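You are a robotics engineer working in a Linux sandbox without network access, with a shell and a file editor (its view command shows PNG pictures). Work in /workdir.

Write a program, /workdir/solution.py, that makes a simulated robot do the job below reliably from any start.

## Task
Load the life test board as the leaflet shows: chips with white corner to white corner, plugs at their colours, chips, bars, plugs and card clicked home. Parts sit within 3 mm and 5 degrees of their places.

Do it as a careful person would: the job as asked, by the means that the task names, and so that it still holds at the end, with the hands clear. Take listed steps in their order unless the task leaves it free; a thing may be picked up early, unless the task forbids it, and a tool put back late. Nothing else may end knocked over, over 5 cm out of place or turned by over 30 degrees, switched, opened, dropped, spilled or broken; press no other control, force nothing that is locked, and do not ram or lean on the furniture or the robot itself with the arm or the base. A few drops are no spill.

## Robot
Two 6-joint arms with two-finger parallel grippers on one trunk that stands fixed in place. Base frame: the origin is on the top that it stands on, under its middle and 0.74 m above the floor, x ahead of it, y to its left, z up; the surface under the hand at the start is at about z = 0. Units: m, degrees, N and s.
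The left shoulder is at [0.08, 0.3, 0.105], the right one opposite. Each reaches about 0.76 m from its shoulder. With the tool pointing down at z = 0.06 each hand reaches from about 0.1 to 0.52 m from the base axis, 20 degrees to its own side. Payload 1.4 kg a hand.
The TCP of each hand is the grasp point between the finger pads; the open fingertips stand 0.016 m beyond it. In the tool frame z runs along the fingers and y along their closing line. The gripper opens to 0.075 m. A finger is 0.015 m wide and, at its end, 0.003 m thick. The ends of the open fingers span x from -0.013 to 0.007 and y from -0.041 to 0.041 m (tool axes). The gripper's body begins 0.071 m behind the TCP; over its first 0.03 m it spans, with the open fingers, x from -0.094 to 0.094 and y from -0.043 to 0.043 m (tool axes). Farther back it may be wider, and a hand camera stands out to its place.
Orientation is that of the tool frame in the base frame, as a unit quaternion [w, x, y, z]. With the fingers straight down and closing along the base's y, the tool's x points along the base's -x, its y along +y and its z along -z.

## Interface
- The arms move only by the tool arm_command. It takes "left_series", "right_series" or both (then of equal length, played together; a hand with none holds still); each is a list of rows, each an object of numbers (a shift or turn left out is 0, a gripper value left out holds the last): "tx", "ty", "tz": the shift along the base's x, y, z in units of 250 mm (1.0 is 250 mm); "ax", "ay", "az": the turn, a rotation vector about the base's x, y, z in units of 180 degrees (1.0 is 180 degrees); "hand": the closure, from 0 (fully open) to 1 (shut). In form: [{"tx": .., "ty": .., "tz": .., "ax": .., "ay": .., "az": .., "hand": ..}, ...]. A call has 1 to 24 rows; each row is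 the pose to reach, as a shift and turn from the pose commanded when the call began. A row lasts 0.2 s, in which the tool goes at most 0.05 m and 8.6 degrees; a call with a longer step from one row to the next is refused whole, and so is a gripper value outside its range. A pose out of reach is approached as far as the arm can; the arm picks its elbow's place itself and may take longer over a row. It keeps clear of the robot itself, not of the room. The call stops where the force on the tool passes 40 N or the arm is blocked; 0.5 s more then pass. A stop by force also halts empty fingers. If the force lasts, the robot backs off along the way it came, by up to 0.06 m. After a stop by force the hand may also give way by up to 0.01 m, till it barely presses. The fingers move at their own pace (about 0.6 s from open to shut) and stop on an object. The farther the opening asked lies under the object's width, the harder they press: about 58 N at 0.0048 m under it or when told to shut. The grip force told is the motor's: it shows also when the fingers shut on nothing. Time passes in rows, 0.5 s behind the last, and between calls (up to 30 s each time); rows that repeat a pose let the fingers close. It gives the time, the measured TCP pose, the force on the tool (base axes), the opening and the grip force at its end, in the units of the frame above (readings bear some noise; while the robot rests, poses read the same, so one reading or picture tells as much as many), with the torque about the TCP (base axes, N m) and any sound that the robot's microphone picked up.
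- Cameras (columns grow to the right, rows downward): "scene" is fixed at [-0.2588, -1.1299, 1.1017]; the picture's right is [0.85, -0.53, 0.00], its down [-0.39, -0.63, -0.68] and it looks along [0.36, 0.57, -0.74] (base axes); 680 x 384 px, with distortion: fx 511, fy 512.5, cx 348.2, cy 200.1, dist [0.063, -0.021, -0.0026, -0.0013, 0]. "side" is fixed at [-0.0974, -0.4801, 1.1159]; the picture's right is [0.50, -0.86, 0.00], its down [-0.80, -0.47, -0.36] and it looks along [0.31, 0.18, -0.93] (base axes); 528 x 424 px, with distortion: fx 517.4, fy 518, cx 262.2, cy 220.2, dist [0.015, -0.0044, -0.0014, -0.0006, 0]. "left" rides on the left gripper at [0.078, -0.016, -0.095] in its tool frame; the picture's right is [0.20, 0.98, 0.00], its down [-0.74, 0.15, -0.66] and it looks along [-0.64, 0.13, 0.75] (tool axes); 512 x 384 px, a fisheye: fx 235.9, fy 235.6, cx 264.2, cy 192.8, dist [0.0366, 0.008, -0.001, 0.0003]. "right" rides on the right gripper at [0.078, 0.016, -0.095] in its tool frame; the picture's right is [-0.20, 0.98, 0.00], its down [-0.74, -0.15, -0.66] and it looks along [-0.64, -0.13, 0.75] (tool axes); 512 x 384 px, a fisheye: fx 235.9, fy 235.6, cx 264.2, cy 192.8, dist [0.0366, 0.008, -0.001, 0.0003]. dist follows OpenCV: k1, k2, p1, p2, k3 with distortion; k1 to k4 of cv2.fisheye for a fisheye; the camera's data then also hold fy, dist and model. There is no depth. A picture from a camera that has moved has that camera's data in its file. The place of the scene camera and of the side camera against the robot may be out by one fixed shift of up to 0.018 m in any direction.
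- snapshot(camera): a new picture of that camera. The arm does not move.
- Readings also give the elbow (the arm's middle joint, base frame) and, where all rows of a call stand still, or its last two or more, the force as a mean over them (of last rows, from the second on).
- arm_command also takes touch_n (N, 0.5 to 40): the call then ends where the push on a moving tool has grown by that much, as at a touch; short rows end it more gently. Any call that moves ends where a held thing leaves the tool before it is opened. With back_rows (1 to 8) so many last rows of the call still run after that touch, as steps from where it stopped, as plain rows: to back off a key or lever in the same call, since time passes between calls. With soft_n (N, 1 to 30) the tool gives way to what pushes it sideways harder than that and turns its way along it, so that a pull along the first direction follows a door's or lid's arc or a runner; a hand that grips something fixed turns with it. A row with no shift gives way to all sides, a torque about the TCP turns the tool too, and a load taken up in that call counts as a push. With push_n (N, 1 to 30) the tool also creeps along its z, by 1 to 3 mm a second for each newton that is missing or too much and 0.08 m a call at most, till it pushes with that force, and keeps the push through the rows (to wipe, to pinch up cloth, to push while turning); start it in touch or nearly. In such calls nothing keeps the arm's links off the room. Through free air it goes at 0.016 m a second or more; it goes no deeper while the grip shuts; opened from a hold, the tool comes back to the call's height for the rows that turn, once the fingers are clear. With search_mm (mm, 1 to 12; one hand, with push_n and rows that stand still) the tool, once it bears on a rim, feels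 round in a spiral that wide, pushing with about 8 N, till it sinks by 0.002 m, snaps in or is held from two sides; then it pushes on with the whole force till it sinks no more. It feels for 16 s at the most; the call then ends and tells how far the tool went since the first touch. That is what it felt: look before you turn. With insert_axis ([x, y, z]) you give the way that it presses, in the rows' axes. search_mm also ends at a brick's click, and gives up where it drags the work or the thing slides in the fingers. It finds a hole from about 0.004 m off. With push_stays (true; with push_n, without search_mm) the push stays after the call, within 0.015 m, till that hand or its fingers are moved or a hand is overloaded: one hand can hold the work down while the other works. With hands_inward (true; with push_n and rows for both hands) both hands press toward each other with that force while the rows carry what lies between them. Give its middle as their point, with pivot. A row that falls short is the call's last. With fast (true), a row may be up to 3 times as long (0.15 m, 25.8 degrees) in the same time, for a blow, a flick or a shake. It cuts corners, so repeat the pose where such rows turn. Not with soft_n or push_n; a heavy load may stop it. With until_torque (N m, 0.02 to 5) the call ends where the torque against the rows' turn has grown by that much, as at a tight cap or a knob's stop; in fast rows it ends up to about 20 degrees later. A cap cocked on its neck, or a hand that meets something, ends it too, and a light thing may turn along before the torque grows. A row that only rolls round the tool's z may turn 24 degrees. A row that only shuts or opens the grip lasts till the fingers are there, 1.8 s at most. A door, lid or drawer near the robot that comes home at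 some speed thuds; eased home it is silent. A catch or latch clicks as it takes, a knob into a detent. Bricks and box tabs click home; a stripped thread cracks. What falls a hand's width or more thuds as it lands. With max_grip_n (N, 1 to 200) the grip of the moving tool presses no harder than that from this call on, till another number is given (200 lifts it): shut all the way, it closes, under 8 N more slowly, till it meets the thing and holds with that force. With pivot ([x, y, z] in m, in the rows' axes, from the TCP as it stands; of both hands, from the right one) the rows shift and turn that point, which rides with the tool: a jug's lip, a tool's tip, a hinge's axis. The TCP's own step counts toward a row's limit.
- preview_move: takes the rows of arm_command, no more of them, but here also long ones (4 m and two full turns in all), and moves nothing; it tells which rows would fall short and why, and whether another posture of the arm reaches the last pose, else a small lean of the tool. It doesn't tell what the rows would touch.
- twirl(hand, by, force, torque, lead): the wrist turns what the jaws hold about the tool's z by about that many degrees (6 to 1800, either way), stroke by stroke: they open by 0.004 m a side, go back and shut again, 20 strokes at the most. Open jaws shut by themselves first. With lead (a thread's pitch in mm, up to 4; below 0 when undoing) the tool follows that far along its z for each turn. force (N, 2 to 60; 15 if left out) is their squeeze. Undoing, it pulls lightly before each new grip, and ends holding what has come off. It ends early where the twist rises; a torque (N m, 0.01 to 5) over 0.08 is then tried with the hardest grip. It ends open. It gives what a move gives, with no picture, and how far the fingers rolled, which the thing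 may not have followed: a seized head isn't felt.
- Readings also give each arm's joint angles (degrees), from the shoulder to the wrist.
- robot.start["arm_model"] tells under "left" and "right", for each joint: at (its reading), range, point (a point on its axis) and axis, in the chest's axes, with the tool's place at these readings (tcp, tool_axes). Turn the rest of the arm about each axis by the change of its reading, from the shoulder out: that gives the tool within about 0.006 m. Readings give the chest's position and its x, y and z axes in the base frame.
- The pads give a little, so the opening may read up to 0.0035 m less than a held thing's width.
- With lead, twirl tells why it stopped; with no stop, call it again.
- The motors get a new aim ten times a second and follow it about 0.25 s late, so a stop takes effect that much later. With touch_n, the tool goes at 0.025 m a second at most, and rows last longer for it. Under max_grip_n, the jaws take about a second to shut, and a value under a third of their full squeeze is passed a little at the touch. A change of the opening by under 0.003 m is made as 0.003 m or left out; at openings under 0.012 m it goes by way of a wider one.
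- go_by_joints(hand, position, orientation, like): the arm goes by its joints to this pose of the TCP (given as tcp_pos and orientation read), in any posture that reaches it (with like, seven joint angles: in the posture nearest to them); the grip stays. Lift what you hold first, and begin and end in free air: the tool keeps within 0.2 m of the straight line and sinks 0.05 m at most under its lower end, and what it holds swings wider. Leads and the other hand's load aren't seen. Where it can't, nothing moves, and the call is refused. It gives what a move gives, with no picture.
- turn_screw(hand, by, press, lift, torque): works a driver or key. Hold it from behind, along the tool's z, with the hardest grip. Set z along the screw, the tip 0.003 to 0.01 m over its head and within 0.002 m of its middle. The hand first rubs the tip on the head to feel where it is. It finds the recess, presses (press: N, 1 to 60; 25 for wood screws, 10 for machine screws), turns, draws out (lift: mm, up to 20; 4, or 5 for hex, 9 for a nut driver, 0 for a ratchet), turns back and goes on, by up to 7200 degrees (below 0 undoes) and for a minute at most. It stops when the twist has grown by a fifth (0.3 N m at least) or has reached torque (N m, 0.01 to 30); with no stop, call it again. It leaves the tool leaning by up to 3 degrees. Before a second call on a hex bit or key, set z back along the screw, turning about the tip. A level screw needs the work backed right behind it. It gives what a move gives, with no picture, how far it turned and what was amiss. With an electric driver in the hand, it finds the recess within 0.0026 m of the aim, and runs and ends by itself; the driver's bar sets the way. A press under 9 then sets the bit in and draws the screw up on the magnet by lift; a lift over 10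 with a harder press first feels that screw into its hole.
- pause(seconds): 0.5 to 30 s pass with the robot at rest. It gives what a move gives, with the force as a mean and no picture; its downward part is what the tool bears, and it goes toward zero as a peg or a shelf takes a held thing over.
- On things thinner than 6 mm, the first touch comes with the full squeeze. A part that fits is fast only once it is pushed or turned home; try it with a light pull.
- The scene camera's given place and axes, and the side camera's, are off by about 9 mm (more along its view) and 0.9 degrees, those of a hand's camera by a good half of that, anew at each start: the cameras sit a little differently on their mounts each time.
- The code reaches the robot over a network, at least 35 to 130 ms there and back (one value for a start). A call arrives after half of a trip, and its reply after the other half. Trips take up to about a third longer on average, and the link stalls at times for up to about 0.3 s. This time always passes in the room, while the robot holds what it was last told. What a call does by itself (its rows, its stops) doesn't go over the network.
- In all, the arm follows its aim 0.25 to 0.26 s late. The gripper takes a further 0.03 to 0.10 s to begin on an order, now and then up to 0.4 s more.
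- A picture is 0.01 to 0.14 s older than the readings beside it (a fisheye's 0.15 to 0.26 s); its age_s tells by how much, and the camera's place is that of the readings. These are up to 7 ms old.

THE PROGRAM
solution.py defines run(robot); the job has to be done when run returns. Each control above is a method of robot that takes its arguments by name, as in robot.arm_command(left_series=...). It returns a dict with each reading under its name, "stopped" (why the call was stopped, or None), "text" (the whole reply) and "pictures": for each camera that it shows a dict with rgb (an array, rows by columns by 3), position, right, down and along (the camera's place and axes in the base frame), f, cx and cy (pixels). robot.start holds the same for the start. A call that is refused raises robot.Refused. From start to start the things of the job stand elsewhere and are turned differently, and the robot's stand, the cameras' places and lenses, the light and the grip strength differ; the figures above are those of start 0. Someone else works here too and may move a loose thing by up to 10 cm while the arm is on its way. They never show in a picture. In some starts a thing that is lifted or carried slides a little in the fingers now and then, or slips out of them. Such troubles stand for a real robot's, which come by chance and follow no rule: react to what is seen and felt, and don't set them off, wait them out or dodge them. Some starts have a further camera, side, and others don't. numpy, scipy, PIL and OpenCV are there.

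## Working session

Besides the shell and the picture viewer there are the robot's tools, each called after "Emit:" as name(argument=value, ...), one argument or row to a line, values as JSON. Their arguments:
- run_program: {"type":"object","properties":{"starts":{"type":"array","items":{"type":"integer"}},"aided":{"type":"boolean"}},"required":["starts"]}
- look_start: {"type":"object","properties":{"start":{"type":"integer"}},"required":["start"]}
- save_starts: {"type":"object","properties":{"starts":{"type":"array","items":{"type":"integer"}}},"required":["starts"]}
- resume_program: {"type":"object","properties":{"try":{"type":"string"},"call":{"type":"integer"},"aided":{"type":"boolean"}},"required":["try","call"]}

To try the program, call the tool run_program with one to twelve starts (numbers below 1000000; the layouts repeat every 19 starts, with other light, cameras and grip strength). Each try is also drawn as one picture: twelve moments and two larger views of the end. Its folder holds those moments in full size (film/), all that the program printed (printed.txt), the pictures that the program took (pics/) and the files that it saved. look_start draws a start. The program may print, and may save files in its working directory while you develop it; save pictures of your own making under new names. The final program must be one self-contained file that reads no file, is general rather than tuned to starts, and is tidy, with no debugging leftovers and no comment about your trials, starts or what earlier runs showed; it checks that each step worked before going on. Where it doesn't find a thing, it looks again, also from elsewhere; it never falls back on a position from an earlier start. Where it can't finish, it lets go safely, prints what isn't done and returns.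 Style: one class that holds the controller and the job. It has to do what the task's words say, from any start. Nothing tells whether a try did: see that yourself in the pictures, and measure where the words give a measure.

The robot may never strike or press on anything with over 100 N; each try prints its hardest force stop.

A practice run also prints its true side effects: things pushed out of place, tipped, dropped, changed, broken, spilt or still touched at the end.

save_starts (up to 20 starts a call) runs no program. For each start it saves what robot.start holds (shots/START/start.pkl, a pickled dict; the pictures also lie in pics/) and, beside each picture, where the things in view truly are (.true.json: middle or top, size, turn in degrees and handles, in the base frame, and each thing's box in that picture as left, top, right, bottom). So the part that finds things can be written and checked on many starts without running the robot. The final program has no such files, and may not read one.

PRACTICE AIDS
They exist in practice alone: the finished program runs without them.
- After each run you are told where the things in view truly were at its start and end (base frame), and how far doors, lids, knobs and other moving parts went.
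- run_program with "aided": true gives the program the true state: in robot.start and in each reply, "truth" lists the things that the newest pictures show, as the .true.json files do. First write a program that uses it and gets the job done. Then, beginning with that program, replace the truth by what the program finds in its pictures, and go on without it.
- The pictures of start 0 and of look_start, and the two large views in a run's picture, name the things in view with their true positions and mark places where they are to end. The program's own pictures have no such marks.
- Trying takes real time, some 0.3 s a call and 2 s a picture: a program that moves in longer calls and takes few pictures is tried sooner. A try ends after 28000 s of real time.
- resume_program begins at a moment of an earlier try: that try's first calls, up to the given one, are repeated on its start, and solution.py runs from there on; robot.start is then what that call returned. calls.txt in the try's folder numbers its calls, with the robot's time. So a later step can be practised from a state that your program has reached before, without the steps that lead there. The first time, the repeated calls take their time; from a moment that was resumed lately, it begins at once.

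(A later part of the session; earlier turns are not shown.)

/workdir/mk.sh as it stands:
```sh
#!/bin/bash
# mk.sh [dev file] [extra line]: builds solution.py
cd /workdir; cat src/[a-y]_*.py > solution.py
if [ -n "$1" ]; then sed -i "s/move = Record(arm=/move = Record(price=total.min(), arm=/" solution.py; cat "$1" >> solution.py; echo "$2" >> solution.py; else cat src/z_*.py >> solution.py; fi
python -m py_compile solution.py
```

```bash
cd /workdir && ./mk.sh && sed -n 1,420p solution.py
```

```text
"""Loads the life test board: chips, heat sinks, clamp bars, load plugs and the pattern card.

Every part and the board have a shape model whose edges are fitted to the hand cameras' pictures. A part is
picked, regripped on the table if need be, lined up with its seat in the picture, felt in and pressed home.
Poses are 4 x 4 matrices in metres, angles are degrees, and shapes are given in millimetres.
"""
import re
from contextlib import suppress
from functools import lru_cache
from types import SimpleNamespace as Record

import cv2
import numpy as np
from scipy.optimize import least_squares, linear_sum_assignment
from scipy.sparse.csgraph import dijkstra
from scipy.spatial import ConvexHull
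from scipy.spatial.transform import Rotation

MM = 0.001
DEG = np.pi / 180


# ---------------------------------------------------------------- poses, singly or in stacks

def pose(rotation=np.eye(3), position=(0, 0, 0)):
    m = np.zeros(np.broadcast_shapes(np.shape(rotation)[:-2], np.shape(position)[:-1]) + (4, 4))
    m[..., :3, :3], m[..., :3, 3], m[..., 3, 3] = rotation, position, 1
    return m


def shift(x=0.0, y=0.0, z=0.0):
    return pose(position=np.stack(np.broadcast_arrays(x, y, z), -1))


def turn(axis, degrees):
    i, j = {"x": (1, 2), "y": (2, 0), "z": (0, 1)}[axis]
    angle = np.asarray(degrees) * DEG
    m = np.tile(np.eye(4), angle.shape + (1, 1))
    m[..., i, i] = m[..., j, j] = np.cos(angle)
    m[..., j, i], m[..., i, j] = np.sin(angle), -np.sin(angle)
    return m


def inverse(m):
    back = np.swapaxes(m[..., :3, :3], -1, -2)
    return pose(back, -(back @ m[..., :3, 3:])[..., 0])


def apply(m, points):
    """Points moved by a pose, or by each pose of a stack."""
    moved = np.asarray(points) @ np.swapaxes(m[..., :3, :3], -1, -2)
    return moved + (m[..., None, :3, 3] if np.ndim(points) > 1 else m[..., :3, 3])


def unit(v):
    return v / (np.linalg.norm(v, axis=-1, keepdims=True) + 1e-12)


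def from_twist(twist):
    """A pose from a shift and a rotation vector."""
    twist = np.array(twist, float)
    return pose(Rotation.from_rotvec(twist[..., 3:]).as_matrix(), twist[..., :3])


def to_twist(m):
    return np.concatenate([m[..., :3, 3], Rotation.from_matrix(m[..., :3, :3]).as_rotvec()], -1)


def between(first, second, shares):
    """Poses on the straight way from the first to the second."""
    return first @ from_twist(np.multiply.outer(shares, to_twist(inverse(first) @ second)))


def apart(first, second):
    """The distance and the angle between two poses."""
    twist = to_twist(inverse(first) @ second)
    return np.linalg.norm(twist[..., :3], axis=-1), np.linalg.norm(twist[..., 3:], axis=-1) / DEG


def spread(millimetres, degrees):
    """Standard deviations of a twist."""
    return np.r_[np.broadcast_to(millimetres, 3) * MM, np.broadcast_to(degrees, 3) * DEG]


def combinations(*ranges):
    """One array for each range, which together run through all their combinations."""
    return [values.ravel() for values in np.meshgrid(*ranges, indexing="ij")]


# ---------------------------------------------------------------- shapes made of convex solids

def loft(first, second, paint):
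    """The solid between two outlines with as many corners each."""
    first, second = np.array(first) * MM, np.array(second) * MM
    corners = np.r_[first, second]
    edges = list(zip(second, np.roll(second, -1, 0)))
    if np.abs(second - first).max() > 0.2 * MM:
        edges += list(zip(first, np.roll(first, -1, 0))) + list(zip(first, second))
    rim = np.vstack([np.linspace(a, b, 5) for a, b in edges])
    return Record(planes=np.unique(ConvexHull(corners).equations.round(8), axis=0), paint=paint, corners=corners,
                  edges=edges, rim=rim)


def prism(outline, bottom, top, paint):
    return loft(*([(x, y, z) for x, y in outline] for z in (bottom, top)), paint)


def box(x, y, width, depth, bottom, top, paint):
    outline = np.array([[-1, -1], [1, -1], [1, 1], [-1, 1]]) * (width / 2, depth / 2) + (x, y)
    return prism(outline, bottom, top, paint)


def disc(x, y, diameter, bottom, top, paint, sides=8):
    angles = (np.arange(sides) + 0.5) * 2 * np.pi / sides
    radius = diameter / (1 + np.cos(np.pi / sides))
    return prism(np.c_[x + radius * np.cos(angles), y + radius * np.sin(angles)], bottom, top, paint)


def corner_mark(x, y, size, height):
    return prism([[x, y], [x + size, y], [x, y + size]], height, height + 0.05, "white")


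def walls(x, y, outer, inner, bottom, top, paint):
    """Four walls round a pocket."""
    thick = (np.array(outer) - inner) / 2
    away = (np.array(outer) + inner) / 4
    return [solid for s in (-1, 1) for solid in (
        box(x + s * away[0], y, thick[0], inner[1], bottom, top, paint),
        box(x, y + s * away[1], outer[0], thick[1], bottom, top, paint))]


def shape(solids, spacing):
    """Solids joined for ray casting, with points every `spacing` millimetres along their edges."""
    points, tangents, owners = [np.zeros((0, 3))], [np.zeros((0, 3))], []
    for index, solid in enumerate(solids):
        for a, b in solid.edges if solid.paint != "hidden" else ():
            count = max(1, int(np.linalg.norm(b - a) / MM / spacing + 0.37))
            points.append(a + np.outer((np.arange(count) + 0.5) / count, b - a))
            tangents.append(np.tile(unit(b - a), (count, 1)))
            owners += [index] * count
    centres = np.array([(s.corners.min(0) + s.corners.max(0)) / 2 for s in solids])
    corners = np.vstack([s.corners for s in solids])
    return Record(solids=solids, points=np.vstack(points), tangents=np.vstack(tangents), owners=np.array(owners),
                  centres=centres, corners=corners, middle=(corners.min(0) + corners.max(0)) / 2,
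                  radii=np.array([np.linalg.norm(s.corners - c, axis=1).max() for s, c in zip(solids, centres)]))


def skin(solids, spacing):
    """Points about `spacing` millimetres apart over the faces of solids."""
    points = []
    for solid in solids:
        for a, b, c in solid.corners[ConvexHull(solid.corners).simplices]:
            count = int(max(np.linalg.norm(e) for e in (a - b, b - c, c - a)) / MM / spacing * 2) + 1
            u, v = (k / count for k in combinations(range(count + 1), range(count + 1)))
            points.append((a + np.outer(u, b - a) + np.outer(v, c - a))[u + v < 1.001])
    corners = np.vstack([solid.corners for solid in solids])
    points = np.vstack(points)
    first = np.unique(np.round(points / MM / spacing), axis=0, return_index=True)[1]
    return np.r_[np.unique(corners, axis=0), points[first]]


def cast(scene, rays):
    """What rays from the camera meet first. `scene` lists (shape, pose in the camera's frame)."""
    count = len(rays)
    hit = Record(depth=np.full(count, np.inf), item=np.full(count, -1), solid=np.full(count, -1),
                 paint=np.full(count, -1), normal=np.zeros((count, 3)))
    for item, (body, place) in enumerate(scene):
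        origin, local = -place[:3, 3] @ place[:3, :3], rays @ place[:3, :3]
        towards = body.centres - origin
        near = (towards ** 2).sum(1) - np.maximum(local @ towards.T, 0) ** 2 < body.radii ** 2
        for index in np.flatnonzero(near.any(0)):
            solid, chosen = body.solids[index], np.flatnonzero(near[:, index])
            slope = local[chosen] @ solid.planes[:, :3].T
            slope[np.abs(slope) < 1e-12] = 1e-12
            reach = -(solid.planes[:, :3] @ origin + solid.planes[:, 3]) / slope
            entering = np.where(slope < 0, reach, -np.inf)
            depth = entering.max(1)
            met = (depth > 0) & (depth < np.where(slope > 0, reach, np.inf).min(1)) & (depth < hit.depth[chosen])
            chosen = chosen[met]
            hit.depth[chosen], hit.item[chosen], hit.solid[chosen] = depth[met], item, index
            hit.paint[chosen] = PAINT_CODES[solid.paint]
            hit.normal[chosen] = solid.planes[entering[met].argmax(1), :3] @ place[:3, :3].T
    return hit


# ---------------------------------------------------------------- what the things look like

GAMMA = 2.0
# Each paint's tones (see `tone`) lie near a line from its lit to its shaded look. The last triple is the line's width.
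PAINTS = {
    "table": [(0.05, 0, 0), (-0.5, 0, 0.02), (0.1, 0.022, 0.04)],
    "green": [(-0.25, -0.28, -0.15), (-0.85, -0.6, 0.15), (-1.7, -0.5, 0.3), (0.15, 0.09, 0.08)],
    "metal": [(0.06, -0.12, -0.28), (-0.8, -0.03, -0.04), (0.1, 0.022, 0.035)],
    "brown": [(-0.5, 0.2, 0.09), (-1.55, 0.15, 0.4), (0.1, 0.055, 0.07)],
    "blue": [(-0.38, -0.58, -0.82), (-1.3, -0.6, -0.62), (0.15, 0.13, 0.11)],
    "dark": [(-0.92, -0.08, -0.18), (-1.9, -0.1, 0.13), (0.12, 0.05, 0.07)],
    "white": [(0.42, -0.085, -0.21), (-0.5, -0.033, -0.1), (0.09, 0.018, 0.035)],
    "red": [(-0.47, 0.9, -0.11), (-1.35, 0.8, 0.22), (0.12, 0.1, 0.07)],
    "yellow": [(-0.08, 0.1, 0.85), (-0.95, 0.17, 1.2), (0.12, 0.035, 0.18)],
    "orange": [(-0.22, 0.51, 0.5), (-1.15, 0.58, 0.9), (0.1, 0.055, 0.13)],
    "purple": [(-0.33, 0.07, -0.31), (-1.2, 0.05, -0.15), (0.1, 0.035, 0.06)],
    "paper": [(0.1, -0.07, -0.17), (-0.3, -0.05, -0.12), (0.1, 0.022, 0.04)],
}
PAINT_CODES = {name: code for code, name in enumerate(["hidden", "any", *PAINTS], -2)}

PCB = 17.6                      # the circuit board's face over the table
STATIONS = (-80, 0, 80)         # along the board
SOCKET_Y, PLUG_Y, LABEL_Y, SLOT_X, POST_Y, POST_TOP = 16, -51, -66, 134, 35, PCB + 55


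def board_shape():
    solids = [box(0, 0, 318, 158, 0, PCB - 1.8, "metal"), box(0, 0, 308, 148, PCB - 1.8, PCB, "green")]
    for x in STATIONS:
        solids += walls(x, SOCKET_Y, (51.6, 51.6), (35.2, 35.2), PCB, PCB + 9, "brown")
        solids += walls(x, PLUG_Y, (27.6, 15.8), (21.2, 9.2), PCB, PCB + 8, "dark")
        solids += [box(x, SOCKET_Y, 35.2, 35.2, PCB, PCB + 4.5, "brown"),
                   corner_mark(x - 25.8, SOCKET_Y - 25.8, 9.7, PCB + 9), corner_mark(x - 34, SOCKET_Y - 34, 15, PCB),
                   box(x, LABEL_Y, 30, 8, PCB, PCB + 0.05, "any")]
        solids += [disc(x, SOCKET_Y + y, 5.5, PCB, POST_TOP, "hidden") for y in (-POST_Y, POST_Y)]
    return shape(solids + walls(SLOT_X, SOCKET_Y, (13.6, 79.6), (3.2, 61.2), PCB, PCB + 10, "blue"), 3)


def finger_solids(sign, opening):
    """One finger in the tool's frame. Each section: z, back edge, gap, thickness at the front and at the back."""
    sections = [(16, -5.2, 0, 3, 3), (-11.2, -28.5, 0.6, 7.6, 4), (-49.3, -63, 3.4, 23.4, 8), (-60, -90, 3.4, 23.4, 8)]
    rings = [[(x, sign * (opening / 2 + y), z) for x, y in ((7.1, gap), (7.1, front), (edge, back), (edge, gap))]
             for z, edge, gap, front, back in sections]
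    return [loft(upper, lower, paint) for lower, upper, paint in zip(rings, rings[1:], ("dark", "dark", "hidden"))]


@lru_cache(maxsize=None)
def hand_shape(opening):
    """The gripper as its own camera sees it, at an opening in millimetres."""
    body = box(-42, 0, 100, 130, -130, -60, "hidden")
    return shape(finger_solids(1, opening) + finger_solids(-1, opening) + [body], 2)


def grips(frame, width, depths, slides=(0,), tilt=56, flush=False):
    """Poses of the tool that close along a frame's y, with the fingertips one of `depths` beyond its origin.

    If `flush`, the lower corner of leaning fingertips goes no deeper than that.
    """
    pitches = np.arange(-16, 17) * 6.9
    back, pitch, depth, slide = combinations((0, 180), pitches[np.abs(pitches) < tilt], depths, slides)
    lift = flush * 5.5 * np.abs(np.sin(pitch * DEG))
    tools = frame @ shift(slide * MM, 0, lift * MM) @ turn("z", back) @ turn("y", 180 - pitch)
    prices = 0.15 * (max(depths) - depth) + np.abs(slide) ** 0.5 / 6 + lift / 2
    return tools @ shift(-MM, 0, (depth - 16) * MM), np.full(len(tools), width), prices


def across(height, roll=0):
    """The frame for grips across a part's x, from above or, with a roll, from a side or from below."""
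    return shift(z=height * MM) @ turn("y", roll) @ turn("z", 90)


def tipped(corners, axis, degrees, lift):
    """The pose of a part that is tipped up about an edge of its foot and lifted."""
    edge = corners[apply(turn(axis, degrees), corners)[:, 2].argmin()]
    return shift(*edge[:2], lift * MM) @ turn(axis, degrees) @ shift(*-edge)


def part_kind(name, paint, solids, rests, seats, ways_to_grip, mouth, falls, leans=(), dip=5, entry=0, catch=0,
              looks=1.0, posts=False, twins=(0, 180)):
    """A kind of part: the paint it is known by, the ways it rests, its seats on the board and the ways to grip it.

    Its guides, a pocket or `posts`, take it `mouth` over its seat. It is tried there by aiming `dip` lower, and the
    fingers let it go down but for `entry`. A part that clicks stands `catch` over its seat till it is pressed.
    A part with rounded edges `looks` a little smaller than it is. Turned by any of `twins`, it fits as well.
    After a slip it may lie in one of the `falls`. Let go at one of the `leans`, it tips back onto its foot.
    """
    tools, widths, prices = (np.concatenate(values) for values in zip(*ways_to_grip))
    shown = shape([loft(*np.split(solid.corners / MM * looks, 2), solid.paint) for solid in solids], 1.5)
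    leans = [tipped(shown.corners, axis, sign * degrees, lift) for axis, degrees, lift in leans for sign in (-1, 1)]
    return Record(name=name, paint=paint, shape=shown, skin=np.float32(skin(solids, 8)), rests=rests, falls=falls,
                  leans=np.array(leans), seats=[shift(x * MM, y * MM, (PCB + z) * MM) for x, y, z in seats],
                  mouth=mouth * MM, dip=dip * MM, entry=entry * MM, catch=catch * MM, posts=posts,
                  twins=turn("z", twins), radius=np.abs(shown.corners[:, :2]).max(), grips=tools, widths=widths,
                  prices=prices)


def resting(lift, axis="x", degrees=0, middle=0):
    """A part's pose on a flat top: turned about a point `middle` over its foot, which comes to lie at `lift`."""
    return shift(z=lift * MM) @ turn(axis, degrees) @ shift(z=-middle * MM)


def post_holes(diameter, height):
    return [disc(0, y, diameter, height, height + 0.05, "any", 12) for y in (-POST_Y, POST_Y)]


def plug_kind(colour):
    return part_kind(colour + " plug", colour, [box(0, 0, 20, 8, 0, 8, "dark"), box(0, 0, 26, 14, 8, 28, colour)],
                     [resting(7, "x", 90, 18), resting(0), resting(4)], [(x, PLUG_Y, 0) for x in STATIONS],
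                     [grips(across(21), 26, (0.5, 4, 8), tilt=112), grips(shift(z=21 * MM), 14, (0.5, 4, 8), tilt=63),
                      *(grips(shift(z=14 * MM) @ turn("x", side) @ turn("z", yaw), width, (4,))
                        for side in (-90, 90) for yaw, width in ((0, 28), (90, 26))),
                      grips(across(17, 180), 26, (0, -4))],
                     mouth=8, falls=[resting(13, "y", 90, 18), resting(28, "x", 180)], dip=8, catch=5.3, looks=0.98)


BOARD = board_shape()
LEAFLET = shape([loft(*([(x, y + dy, z) for x, dy in ((-210, 0), (210, 0), (210, 3), (-210, 3))]
                        for y, z in ((-96, 0), (93, 265))), "paper")], 6)
CHIP = part_kind("chip", "yellow", [box(0, 0, 34, 34, 0, 4.5, "hidden"), box(0, 0, 40, 40, 4.5, 8, "purple"),
                                    box(0, 0, 24, 24, 8, 9, "yellow"), corner_mark(-20, -20, 10.3, 8),
                                    box(0, 0, 32, 32, -0.05, 0, "purple")],
                 [resting(12), resting(0)], [(x, SOCKET_Y, 5.5) for x in STATIONS],
                 [grips(frame, 40, (0.8,), tilt=36, flush=True) for frame in across(6) @ turn("z", [0, 90])]
                 + [grips(frame, 40, (1.3,), (-10, 10), flush=True) for frame in across(6, 180) @ turn("z", [0, 90])],
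                 mouth=3.5, falls=[resting(9, "x", 180)], leans=[("x", 77, 14), ("y", 77, 14)],
                 entry=2.7, catch=0.7, looks=0.992, twins=(0,))
SINK = part_kind("heat sink", "blue", [box(0, 0, 44, 86, 0, 5, "blue"), *post_holes(6.8, 5),
                                       *(box(x, 0, 2, 52, 5, 26, "blue") for x in range(-21, 22, 6))],
                 [resting(0)], [(x, SOCKET_Y, 14.5) for x in STATIONS],
                 [grips(across(16), 44, (8, -3), (0, -11, 11, -20, 20)), grips(across(10, 180), 44, (3,)),
                  *(grips(across(13, side), 26, (-8,)) for side in (-90, 90))],
                 mouth=40.5, falls=[resting(26, "x", 180), resting(22, "y", 90, 13)],
                 leans=[("x", 70, 3), ("y", 50, 2)], posts=True)
BAR = part_kind("clamp bar", "orange", [box(0, 0, 16, 86, 0, 11, "orange"), *post_holes(6.6, 11)],
                [resting(0)], [(x, SOCKET_Y, 40) for x in STATIONS],
                [grips(across(7), 16, (4, 1.5), (0, -14, 14, -26, 26)),
                 *(grips(across(5.5, side), 11, (1,), (0, -20, 20)) for side in (-90, 90))],
                mouth=15, falls=[resting(8, "y", 90, 5.5)], leans=[("y", 38, 8)], catch=1, posts=True)
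PLUGS = [plug_kind(colour) for colour in ("white", "yellow", "red")]
CARD = part_kind("pattern card", "white", [box(0, 0, 2, 60, 0, 43, "green"), box(0, 0, 12, 44, 44, 56, "white"),
                                           box(0, 0, 9, 38, 19, 34.5, "dark")],
                 [resting(4)], [(SLOT_X, SOCKET_Y, 0)], [grips(shift(z=50 * MM), 44, (2,), (0, -3, 3), flush=True)],
                 mouth=10, falls=[resting(5, "y", 86.6, 28)], dip=8, catch=6)
KINDS = [CHIP, SINK, BAR, *PLUGS, CARD]


def is_plug(kind):
    return kind.name.endswith("plug")


def is_upright(part):
    return part.place[2, 2] > 0.7


def middle_of(part):
    return apply(part.place, part.kind.shape.middle)


def foot_height(kind, offset):
    """How high a part's foot stands over its seat: its middle, or its highest corner if it leans."""
    corners = kind.shape.corners
    return max(offset[2, 3], apply(offset, corners[corners[:, 2] == 0])[:, 2].max() - 0.7 * MM)


def is_level(place):
    return np.abs(place[2, :3]).max() > 0.998


def slants(kind, level):
    """Poses of a part that lies any way up over a level, as it may where it has fallen onto other things."""
    turns = turn("x", np.arccos(np.linspace(1, -1, 80)) / DEG) @ turn("z", 137.5 * np.arange(80))
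    return shift(z=level - apply(turns, kind.shape.corners)[..., 2].min(1)) @ turns


def stopovers(part):
    """The ways to lay a part on the table for a new grip: much as it lies now, upright, or half way to that."""
    kind, upright = part.kind, [np.eye(4)] * (part.kind is not CARD)
    lying = list(kind.rests[0] @ kind.twins) * is_plug(kind)
    rests = upright + lying + [fall @ twin for fall in kind.falls for twin in kind.twins]
    nearest = max(rests, key=lambda rest: rest[2, :3] @ part.place[2, :3])
    return upright + [nearest] * (not is_upright(part)) + lying * bool(nearest[2, 2] < -0.9)


def levelled(kind, resting_place, seen):
    """A resting pose, slid and turned on its level to where a part is seen."""
    change = seen @ inverse(resting_place)
    middle, goal = apply(resting_place, kind.shape.middle), apply(seen, kind.shape.middle)
    yaw = np.arctan2(change[1, 0], change[0, 0]) / DEG
    return shift(*goal[:2]) @ turn("z", yaw) @ shift(*-middle[:2]) @ resting_place


# ---------------------------------------------------------------- pictures

def project(view, points):
    """Pixels of points given in the camera's frame."""
    x, y, z = points[..., 0], points[..., 1], points[..., 2]
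    k = view.dist
    if view.fisheye:
        radius = np.hypot(x, y) + 1e-12
        angle = np.arctan2(radius, z)
        a2 = angle * angle
        scale = angle * (1 + a2 * (k[0] + a2 * (k[1] + a2 * (k[2] + a2 * k[3])))) / radius
        x, y = x * scale, y * scale
    else:
        x, y = x / np.maximum(z, 1e-3), y / np.maximum(z, 1e-3)
        r2 = np.minimum(x * x + y * y, 2.0)
        scale = 1 + r2 * (k[0] + r2 * (k[1] + r2 * k[4]))
        x, y = (x * scale + 2 * k[2] * x * y + k[3] * (r2 + 2 * x * x),
                y * scale + 2 * k[3] * x * y + k[2] * (r2 + 2 * y * y))
    return np.stack([x, y], -1) * view.focal + view.centre


def rays_of(view, pixels):
    """Unit rays in the camera's frame through pixels."""
    aim = flat = (np.asarray(pixels, float) - view.centre) / view.focal
    for _ in range(7):
        if view.fisheye:
            angle = np.linalg.norm(flat, axis=-1, keepdims=True)
            rays = np.concatenate([unit(flat) * np.sin(angle), np.cos(angle)], -1)
        else:
            rays = unit(np.concatenate([flat, np.ones_like(flat[..., :1])], -1))
        flat = flat + 0.9 * (aim - (project(view, rays) - view.centre) / view.focal)
    return rays


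def sample(image, pixels, method=cv2.INTER_LINEAR):
    """Values of an image at pixels in an array of any shape; nothing outside it. Bytes count from 0 to 1."""
    flat = pixels.reshape(-1, 2).astype(np.float32)
    padded = np.r_[flat, np.zeros((1024 - len(flat) % 1024, 2), np.float32)].reshape(-1, 1024, 2)
    values = cv2.remap(image, padded, None, method) / np.float32(255 if image.dtype == np.uint8 else 1)
    return values.reshape(-1, *image.shape[2:])[:len(flat)].reshape(*pixels.shape[:-1], *image.shape[2:])


def tone(rgb, table):
    """Brightness, red against green and green against blue, all relative to the table's colour."""
    r, g, b = np.moveaxis(np.log(rgb / table + 0.06) - np.log(1.06), -1, 0)
```

```bash
cd /workdir && sed -n 420,830p solution.py
```

```text
    r, g, b = np.moveaxis(np.log(rgb / table + 0.06) - np.log(1.06), -1, 0)
    return np.stack([(r + g + b) / 3, r - g, g - b], -1)


def make_view(picture, place):
    """A picture ready for use, taken by a camera at `place`: each pixel has a share of each paint."""
    rgb = picture["rgb"].astype(np.float32)
    view = Record(place=place, focal=np.array([picture["f"], picture.get("fy", picture["f"])]),
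                  centre=np.array([picture["cx"], picture["cy"]]), fisheye=picture.get("model") == "fisheye",
                  dist=np.array(picture.get("dist", np.zeros(5))), blockers=[])
    grid = np.stack(np.meshgrid(np.arange(rgb.shape[1]), np.arange(rgb.shape[0])), -1)
    view.usable = np.ones(rgb.shape[:2], np.float32)
    if view.fisheye:
        view.usable[np.linalg.norm(grid - view.centre, axis=-1) > 250] = 0
    view.usable[:2] = view.usable[-2:] = view.usable[:, :2] = view.usable[:, -2:] = 0
    smooth = cv2.GaussianBlur(rgb, (0, 0), 0.6)
    view.table = table_colour(view, smooth[::4, ::4], grid[::4, ::4])
    view.light = (rgb / np.float32(view.table[1])) ** GAMMA
    tones = tone(smooth, view.table).astype(np.float32)
    likeness = np.array([paint_likeness(tones, *np.float32(line)) for line in PAINTS.values()])
    view.shares = np.uint8(255.5 * (likeness / (likeness.max(0) + np.float32(0.005))) ** 2)
    view.bright = tones[..., 0] > 0.15
    return view


def paint_likeness(tones, *line):
    """Up to 1 for tones on a paint's line, which is twice as wide at its shaded end."""
    *line, width = line
    least = np.inf
    for first, second in zip(line, line[1:]):
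        way, offset = (second - first) / width, (tones - first) / width
        along = offset @ way
        share = np.clip(along / (way @ way), 0, 1)
        gap = np.einsum("...i,...i", offset, offset) - share * (2 * along - share * (way @ way))
        least = np.minimum(least, gap / (1 + share) ** 2)
    return (1 + least / 6) ** np.float32(-4)


def table_colour(view, rgb, pixels):
    """The commonest tan among the pixels that look at the work area."""
    rays = rays_of(view, pixels) @ view.place[:3, :3].T
    spots = view.place[:3, 3] - rays * (view.place[2, 3] / np.minimum(rays[..., 2:], -1e-3))
    tan = (np.abs(tone(rgb, np.array([1.14, 1, 0.65]) * rgb[..., 1:2] + 1e-3)[..., 1:]) < (0.12, 0.2)).all(-1)
    tan &= rgb[..., 1] > 55
    near = tan & (np.abs(spots[..., 0] - 0.25) < 0.25) & (np.abs(spots[..., 1]) < 0.7)
    colours = rgb[near if near.sum() > 100 else tan if tan.any() else ~tan]
    colour = np.median(colours, 0)
    for _ in range(3):
        close = (np.abs(tone(colours, colour)) < (0.2, 0.05, 0.08)).all(-1)
        colour = np.median(colours[close], 0) if close.any() else colour
    return colour


def open_share(view, paints):
    """Each pixel's share of some paints, where the fingers aren't in the way."""
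    return view.shares[[PAINT_CODES[paint] for paint in paints]].sum(0, np.float32) * view.open / 255


def share_of(view, paints, pixels):
    """For each row of pixels, the share of that row's paint."""
    shares = np.zeros(pixels.shape[:-1], np.float32)
    for paint in np.unique(paints[paints >= 0]):
        shares[paints == paint] = sample(view.shares[paint], pixels[paints == paint])
    return shares


def visible_edges(view, body, place, others):
    """The edge points of a shape that show in the picture, with the paint on each side. Sharp steps are `lone`."""
    points = apply(place, body.points)
    pixels = project(view, points)
    along = project(view, points + 1e-4 * body.tangents @ place[:3, :3].T) - pixels
    chosen = np.flatnonzero((sample(view.usable, pixels) > 0.99) & (np.linalg.norm(along, axis=1) > 0.01))
    across = unit(along[chosen])[:, ::-1] * (1, -1)
    probes = pixels[chosen, None] + across[:, None] * np.array([-2, -0.25, 0.25, 2])[:, None]
    hit = cast([(body, place)] + others + view.blockers, rays_of(view, probes.reshape(-1, 2)))
    depth, item, solid, paint = (v.reshape(-1, 4) for v in (hit.depth, hit.item, hit.solid, hit.paint))
    normal = hit.normal.reshape(-1, 4, 3)
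    alike = (paint[:, 1:] == paint[:, :-1]) & (np.abs(normal[:, 1:] - normal[:, :-1]).sum(-1) < 0.3)
    distance = np.linalg.norm(points[chosen], axis=1)
    own = (item[:, 1:3] == 0) & (solid[:, 1:3] == body.owners[chosen, None])
    good = (own & (np.abs(depth[:, 1:3] - distance[:, None]) < 0.015 * distance[:, None])).any(1)
    good &= (depth[:, 1:3].min(1) > 0.985 * distance) & (paint != -2).all(1) & ~alike[:, 1]
    rounded = (own & (paint[:, 1:3] == PAINT_CODES["metal"])).any(1)
    return Record(index=chosen[good], paints=paint[good][:, 1:3], lone=(alike[:, 0] & alike[:, 2] & ~rounded)[good])


def find_edges(view, pixels, across, edges, reach):
    """How far each edge lies from its pixel along `across`, and how clearly it shows there."""
    steps = np.arange(-reach - 2.5, reach + 2.6, 0.5)
    line = pixels[:, None] + across[:, None] * steps[:, None]
    offsets = steps[5:-5]

    def sides(profile):
        means = (profile[:, :-3] + profile[:, 1:-2] + profile[:, 2:-1] + profile[:, 3:]) / 4
        return means[:, :len(offsets)], means[:, -len(offsets):]

    if reach > 2:
        first = sides(share_of(view, edges.paints[:, 0], line))
        second = sides(share_of(view, edges.paints[:, 1], line))
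        known = np.maximum((edges.paints >= 0).sum(1, keepdims=True), 1)
        score = (first[0] - first[1] + second[1] - second[0]) / known
        best = (score * np.exp(-0.5 * (offsets / reach) ** 2)).argmax(1)
        return offsets[best], np.clip(score[np.arange(len(best)), best] - 0.15, 0, 0.5) * 2
    along = across[:, None, ::-1] * (1, -1)
    profile = sum(sample(view.light, line + k * along, cv2.INTER_CUBIC) for k in (-1, 0, 1)) / 3
    slope = profile[:, 6:-4] - profile[:, 4:-6] + profile[:, 7:-3] - profile[:, 3:-7]
    strength = np.linalg.norm(slope, axis=-1)
    best = (strength[:, 1:-1] * np.exp(-0.125 * (offsets[1:-1] / reach) ** 2)).argmax(1) + 1
    before, peak, after = (strength[np.arange(len(best)), best + k] for k in (-1, 0, 1))
    found = offsets[best] + 0.25 * (after - before) / np.maximum(2 * peak - before - after, 1e-6)
    clear = (peak >= before) & (peak >= after) & edges.lone
    level = np.linalg.norm(profile[np.arange(len(best)), best + 5], axis=-1) + 0.01
    return np.where(clear, found, 0), clear * np.clip((peak / level ** (1 - 1 / GAMMA) / GAMMA - 0.06) / 0.25, 0, 1)


def fit(view, body, place, sigma, others=(), reaches=(8, 6, 4, 3, 2, 2, 1.5), prior=None):
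    """The pose in the camera's frame that lays a shape's edges on the picture's.

    It starts at `place` and is drawn towards `prior`, of which `sigma` is the spread in the shape's axes.
    """
    prior = place if prior is None else prior
    result = Record(place=place, matched=0.0, count=0, information=np.zeros((6, 6)))
    for step, reach in enumerate(reaches):
        if step % 2 == 0:
            edges = visible_edges(view, body, place, list(others))
        if len(edges.index) < 8:
            return result
        local, tangents = body.points[edges.index], body.tangents[edges.index]
        pixels = project(view, apply(place, local))
        moved = np.stack([project(view, apply(place, local + 1e-5 * e)) - pixels for e in np.eye(3)], -1) / 1e-5
        across = unit(np.einsum("nij,nj->ni", moved, tangents))[:, ::-1] * (1, -1)
        offsets, weights = find_edges(view, pixels, across, edges, reach)
        slope = np.einsum("ni,nij->nj", across, moved)
        jacobian = np.c_[slope, np.cross(local, slope)]
        gap, twist = to_twist(inverse(place) @ prior), np.zeros(6)
        noise = 0.5 if reach <= 2 else 0.35 * reach
        for scale in (3, 2, 1.4, 1, 1):
            errors = offsets - jacobian @ twist
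            robust = weights / (1 + (errors / (scale * noise)) ** 2) ** 2 / noise ** 2
            information = jacobian.T @ (jacobian * robust[:, None])
            twist = np.linalg.solve(information + np.diag(sigma ** -2.0),
                                    jacobian.T @ (robust * offsets) + gap / sigma ** 2)
        place = place @ from_twist(twist)
        agree = (np.abs(errors) < 0.8) & (weights > 0.1)
        telling = edges.lone & (edges.paints[:, 0] != edges.paints[:, 1])
        matched = agree[telling].mean() if telling.any() else 0.0
        result = Record(place=place, matched=matched, count=agree.sum(), information=information)
    return result


def surface_spots(view, body, place, others=(), limit=400):
    """Points on the seen faces of a shape with their paints, and points just outside its outline.

    White that doesn't face up is marked as shaded, since it may take on the table's colour.
    """
    pixels = project(view, apply(place, body.corners))
    low, high = pixels.min(0), pixels.max(0)
    rim = 0.12 * np.sqrt((high - low).prod()) + 1
    step = np.sqrt((high - low + 2 * rim).prod() / (2 * limit))
    grid = np.stack(np.meshgrid(*(np.arange(a - rim, b + rim, step) for a, b in zip(low, high))), -1)
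    rays = rays_of(view, grid.reshape(-1, 2))
    hit = cast([(body, place)] + list(others), rays)
    inside = (hit.item == 0) & (hit.paint >= 0)
    size = 2 * int(round(rim / step)) + 1
    around = cv2.dilate(inside.reshape(grid.shape[:2]).astype(np.uint8), np.ones((size, size), np.uint8))
    outside = (around.ravel() > 0) & (hit.item < 0)
    back, shaded = inverse(place), (hit.paint == PAINT_CODES["white"]) & (hit.normal @ view.place[2, :3] < 0.4)
    distance = np.linalg.norm(apply(place, body.corners.mean(0)))
    return Record(points=apply(back, rays[inside] * hit.depth[inside, None]), paints=hit.paint[inside],
                  shaded=shaded[inside], outside=apply(back, rays[outside] * distance))


def camera_place(picture):
    axes = np.c_[picture["right"], picture["down"], picture["along"]]
    return pose(Rotation.from_matrix(axes).as_matrix(), picture["position"])


# ---------------------------------------------------------------- finding things

SURE, DOUBTFUL = 0.6, 0.42          # scores of a part's fit
NEIGHBOURS = np.array([[0, 0], [2, 0], [-2, 0], [0, 2], [0, -2]])


def outline_mask(view, scene, margin, paints=PAINT_CODES):
    """The pixels that the solids of some paints cover. `scene` lists (shape, pose in the camera's frame)."""
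    mask = np.zeros(view.usable.shape, np.uint8)
    for body, place in scene:
        for solid in body.solids:
            if solid.paint in paints:
                pixels = np.clip(project(view, apply(place, solid.rim)), -2000, 2000)
                cv2.fillConvexPoly(mask, cv2.convexHull(pixels.round().astype(np.int32)), 1)
    return cv2.dilate(mask, np.ones((2 * margin + 1,) * 2, np.uint8)) > 0


def ground_points(view, pixels, height):
    """Where the rays through pixels meet a level."""
    rays = rays_of(view, pixels) @ view.place[:3, :3].T
    return view.place[:3, 3] + rays * (height - view.place[2, 3]) / np.minimum(rays[..., 2:], -1e-3)


def paint_evidence(view, spots, places, alone=0.0):
    """For poses in the camera's frame: up to 1 if the picture shows the paints there, below 0 if it doesn't.

    `alone` is the weight of having only the table, a dark holder or the bare board round it.
    """
    if len(spots.paints) < 5 or len(spots.outside) < 5:
        return np.zeros(places.shape[:-2])

    def mean_share(paint, pixels):
        return sample(view.shares[paint], pixels) * sample(view.open, pixels)

    counts, score = np.bincount(spots.paints), 0
    for paint in np.flatnonzero(counts):
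        pixels = project(view, apply(places, spots.points[spots.paints == paint]))
        evidence = mean_share(paint, pixels) - 0.5 * mean_share(PAINT_CODES["table"], pixels)
        evidence = np.maximum(evidence, np.where(spots.shaded[spots.paints == paint], 0.3, -1))
        score = score + evidence.mean(-1) * np.sqrt(counts[paint]) / np.sqrt(counts).sum()
    pixels = project(view, apply(places, spots.outside))
    score = score - mean_share(counts.argmax(), pixels).mean(-1)
    if alone:
        plain = np.max([sample(view.shares[PAINT_CODES[name]], pixels) for name in ("table", "dark", "green")], axis=0)
        score = score - alone * (1 - plain).mean(-1)
    return score


def table_places():
    x, y, yaw = combinations(np.arange(-0.15, 0.8, 0.04), np.arange(-0.8, 0.8, 0.04), np.arange(0, 360, 15))
    return shift(x, y) @ turn("z", yaw)


def places_round(places, distance, degrees):
    x, y, yaw = combinations(*[np.linspace(-1, 1, 5)] * 3)
    return (places[..., None, :, :] @ shift(distance * x, distance * y) @ turn("z", degrees * yaw)).reshape(-1, 4, 4)


@lru_cache(maxsize=None)
def face_spots(name, count):
    """Spots on the face of the board or the leaflet."""
    body, slope = {"board": (BOARD, 0), "leaflet": (LEAFLET, 54.5)}[name]
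    lens = Record(focal=np.ones(2) * 500, centre=np.zeros(2), dist=np.zeros(5), fisheye=False, place=DOWN)
    return surface_spots(lens, body, inverse(shift(*body.middle) @ turn("x", slope + 180) @ shift(z=-2)), limit=count)


def find_large(views, name, places):
    """The place near one of those given where pictures show the board or the leaflet, and how clearly."""
    for count, keep, step in ((40, 20, 1), (150, 6, 0.3), (400, 1, 0)):
        scores = sum(paint_evidence(view, face_spots(name, count), np.float32(inverse(view.place) @ places))
                     for view in views)
        places = places_round(places[np.argsort(-scores)[:keep]], 0.025 * step, 8 * step)
    return places[0], scores.max()


def blobs(view, kind, paints, where):
    """The patches of some of a kind's paints that have about their size, among the pixels `where` to look."""
    mask = cv2.morphologyEx(np.uint8((open_share(view, paints) > 0.5) & where), cv2.MORPH_CLOSE, None)
    count, _, stats, middles = cv2.connectedComponentsWithStats(mask)
    painted = np.vstack([solid.corners for solid in kind.shape.solids if solid.paint in paints])
    sizes, middle = np.sort(np.ptp(painted, axis=0)), (painted.min(0) + painted.max(0)) / 2
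    for index in range(1, count):
        spot = ground_points(view, middles[index], apply(kind.rests[0], middle)[2])
        distance = np.linalg.norm(spot - view.place[:3, 3])
        area = stats[index, cv2.CC_STAT_AREA] * (distance / view.focal[0]) ** 2
        if stats[index, cv2.CC_STAT_AREA] > 12 and 0.2 < area / sizes[1:].prod() < 2.5:
            yield Record(view=view, pixel=middles[index], corners=painted, middle=middle, spot=spot, distance=distance)


def is_bare(blob, scene):
    """Whether a patch lies beside all the things of a scene, or well in front of them."""
    return cast(scene, rays_of(blob.view, blob.pixel + NEIGHBOURS)).depth.min() > blob.distance + 0.015


def find_part(kind, blob, rests):
    """The best fit of a resting part on a patch, which may show all of its paint or only the top."""
    x, y, rise = combinations(*[(0.004 + blob.distance * 0.005) * np.linspace(-1, 1, 5)] * 2, (0, 0.5, 1))
    view, back, fits = blob.view, inverse(blob.view.place), []
    for rest in rests:
        guesses, top = [], apply(rest, blob.corners)[:, 2].max()
        for yaw in range(0, 180 if abs(rest[2, 2]) > 0.9 and len(kind.twins) > 1 else 360, 18):
            middle = apply(turn("z", yaw) @ rest, blob.middle)
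            feet = ground_points(view, blob.pixel, middle[2] + rise[:, None] * (top - middle[2])) - middle
            places = shift(feet[:, 0] + x, feet[:, 1] + y) @ turn("z", yaw) @ rest
            spots = surface_spots(view, kind.shape, back @ places[len(x) // 2], view.blockers, 150)
            scores = paint_evidence(view, spots, back @ places, 0.5)
            guesses.append((scores.max(), places[scores.argmax()]))
        guesses.sort(key=lambda guess: -guess[0])
        for score, place in guesses[:4]:
            if score > max(0.2, guesses[0][0] - 0.12):
                fits.append(fit_resting(view, kind, rest, place))
                fits[-1].score -= 0.06 * (rest is not rests[0])
    return max(fits, key=lambda found: found.score, default=None)


def fit_part(view, kind, place, sigma, others=(), alone=0.0, **terms):
    """As `fit`, with a score for how well both the edges and the paints agree."""
    found = fit(view, kind.shape, place, sigma, others, **terms)
    spots = surface_spots(view, kind.shape, found.place, view.blockers, 600)
    found.evidence = float(paint_evidence(view, spots, found.place, alone))
    found.score = (found.evidence + found.matched) / 2
    return found


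def fit_resting(view, kind, rest, place, reaches=(5, 4, 3, 2, 2, 1.5)):
    """Refines the pose of a loose part. One that rests on a level top keeps its height and stays level."""
    level, upright = is_level(rest), np.abs(place[2, :3]) > 0.7
    sigma = spread(np.where(upright, 1.5, 8), np.where(upright, 12, 1)) if level else spread(6, 12)
    found = fit_part(view, kind, inverse(view.place) @ place, sigma, alone=0.5 * level, reaches=reaches)
    found.seen = view.place @ found.place
    found.place = levelled(kind, rest, found.seen) if level else found.seen
    found.score -= 0.08 * (not level)
    return found


def refit(view, part, place):
    """The best fit of a resting part near a place, for a camera that may be higher or lower than told."""
    kind, back, middle = part.kind, inverse(view.place), shift(*apply(place, part.kind.shape.middle))
    heights = np.array([0, -4, 4, -8, 8])[:, None]
    places = shift(z=heights * MM) @ places_round(middle, 0.008, 10) @ inverse(middle) @ place
    scores = paint_evidence(view, surface_spots(view, kind.shape, back @ place, view.blockers, 300), back @ places)
    best = np.unravel_index((scores - 0.008 * np.abs(heights)).argmax(), scores.shape)
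    return fit_resting(view, kind, part.place, places[best], (7, 5, 4, 3, 2, 2, 1.5))


def in_plain_sight(view, part):
    """Whether a picture from near by has a clear view of where a part is thought to be."""
    points = apply(inverse(view.place) @ part.place, part.kind.skin)
    return np.linalg.norm(points[0]) < 0.3 and sample(view.open, project(view, points)).mean() > 0.6


# ---------------------------------------------------------------- the arms

SHOULDERS = {"left": np.array([0.06, 0.3, 0.105]), "right": np.array([0.06, -0.3, 0.105])}
JOINT_RANGE = np.array([[-146, -88, 2, -88, 2, -118], [146, 118, 175, 88, 178, 118]])
JOINT_FRICTION = np.array([0.17, 0.32, 0.46, 0.44, 0.4, 0.3])   # how far a moving joint trails its aim
LOAD_FRICTION = np.array([0, 0.43, 0, 0, 0, 0])                 # and how much more as the arm reaches out
# How an arm differs from its readings: six joint offsets, four sags, the foot's shift (mm) and the foot's tilt.
USUAL_TERMS = np.array([0, 0, 0, 0, 0, 0, 0.5, 0, 0.5, 0, 0, 0, -2, 0, -0.8])
TERM_SPREADS = np.array([1, 0.6, 0.6, 2.5, 1.5, 3.5, 0.4, 0.2, 0.4, 0.4, 15, 15, 5, 0.4, 0.4])
UPPER_ARM, FOREARM, FOREARM_RISE, WRIST_DROP = 0.264, 0.245, 0.06, 0.074
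JOINT_STIFFNESS = np.array([80, 80, 80, 10, 10, 10]) * DEG      # N m for a degree
JOINT_LEVERS = np.array([1, 1, 1, 0.6, 0.5, 0.4])               # how much a joint moves the hand
TRAVEL_HEIGHT = 0.155
DOWN = turn("y", 180)
FLANGE = DOWN @ shift(0.044, 0, 0.1663)


def links(side, angles):
    """The frames of the elbow, the wrist and the tool."""
    q = np.moveaxis(np.asarray(angles), -1, 0)
    shoulder = shift(*SHOULDERS[side]) @ turn("z", q[0]) @ shift(0.02) @ turn("y", q[1])
    elbow = shoulder @ shift(0, 0, UPPER_ARM) @ turn("y", q[2] - 90)
    wrist = elbow @ shift(FOREARM, 0, FOREARM_RISE) @ turn("y", q[3] - 90)
    return elbow, wrist, wrist @ shift(0, 0, -WRIST_DROP) @ turn("x", 90 - q[4]) @ turn("z", -q[5]) @ FLANGE


def tool_at(side, angles):
    return links(side, angles)[2]


def angles_for(side, tool):
    """The joint angles that give a pose of the tool, and how far the elbow stays from being stretched."""
    flange = shift(*-SHOULDERS[side]) @ tool @ inverse(FLANGE)
    swing = np.arctan2(flange[..., 1, 3], flange[..., 0, 3]) / DEG
    m = turn("z", -swing) @ flange
    pitch = np.arctan2(m[..., 0, 2], m[..., 2, 2])
    out, up = m[..., 0, 3] + WRIST_DROP * np.sin(pitch) - 0.02, m[..., 2, 3] + WRIST_DROP * np.cos(pitch)
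    lower = np.hypot(FOREARM, FOREARM_RISE)
    bend = np.arccos(np.clip((out ** 2 + up ** 2 - UPPER_ARM ** 2 - lower ** 2) / (2 * UPPER_ARM * lower), -1, 1))
    lift = (np.arctan2(out, up) - np.arctan2(lower * np.sin(bend), UPPER_ARM + lower * np.cos(bend))) / DEG
    elbow = (bend + np.arctan2(FOREARM_RISE, FOREARM)) / DEG
    angles = np.stack([swing, lift, elbow, pitch / DEG + 180 - lift - elbow,
                       90 + np.arcsin(np.clip(m[..., 1, 2], -1, 1)) / DEG,
                       -np.arctan2(m[..., 1, 0], m[..., 1, 1]) / DEG], -1)
    return angles, (bend / DEG - 14) / 2


def jacobian(side, angles, point=np.eye(4)):
    """Shift and turn in the base's axes of a point that rides with the tool, for a degree of each joint."""
    here = tool_at(side, angles) @ point
    moved = tool_at(side, angles + 0.01 * np.eye(6)) @ point
    turns = Rotation.from_matrix(moved[:, :3, :3] @ here[:3, :3].T).as_rotvec()
    return np.c_[moved[:, :3, 3] - here[:3, 3], turns].T / 0.01


def shoulder_load(angles):
    return np.sin(angles[..., 1] * DEG) + 0.6 * np.sin((angles[..., 1] + angles[..., 2]) * DEG)


def joint_errors(terms, angles):
    """True minus read joint angles: an offset for each joint, and the sag of four joints under the arm's weight."""
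    q = np.moveaxis(angles, -1, 0) * DEG
    pitch, forearm = q[1] + q[2] + q[3] - np.pi, np.sin(q[1] + q[2])
    loads = np.stack([shoulder_load(angles) - 1, forearm - 1, -np.sin(pitch), -np.cos(q[4])], -1)
    errors = np.zeros(np.shape(angles)) + terms[:6]
    errors[..., 1:5] += terms[6:10] * loads
    return errors


def footing(arm):
    """How an arm's foot is shifted and tilted against the readings' frame."""
    shoulder, terms = SHOULDERS[arm.side], arm.terms
    return shift(*shoulder + terms[10:13] * MM) @ turn("x", terms[13]) @ turn("y", terms[14]) @ shift(*-shoulder)


def true_tool(arm, motors):
    return footing(arm) @ tool_at(arm.side, motors + joint_errors(arm.terms, motors))


def motors_for(arm, tool):
    """The motors' angles that truly give a pose of the tool, and how far they stay from their limits."""
    angles, stretch = angles_for(arm.side, inverse(footing(arm)) @ tool)
    motors = angles - joint_errors(arm.terms, angles - joint_errors(arm.terms, angles))
```

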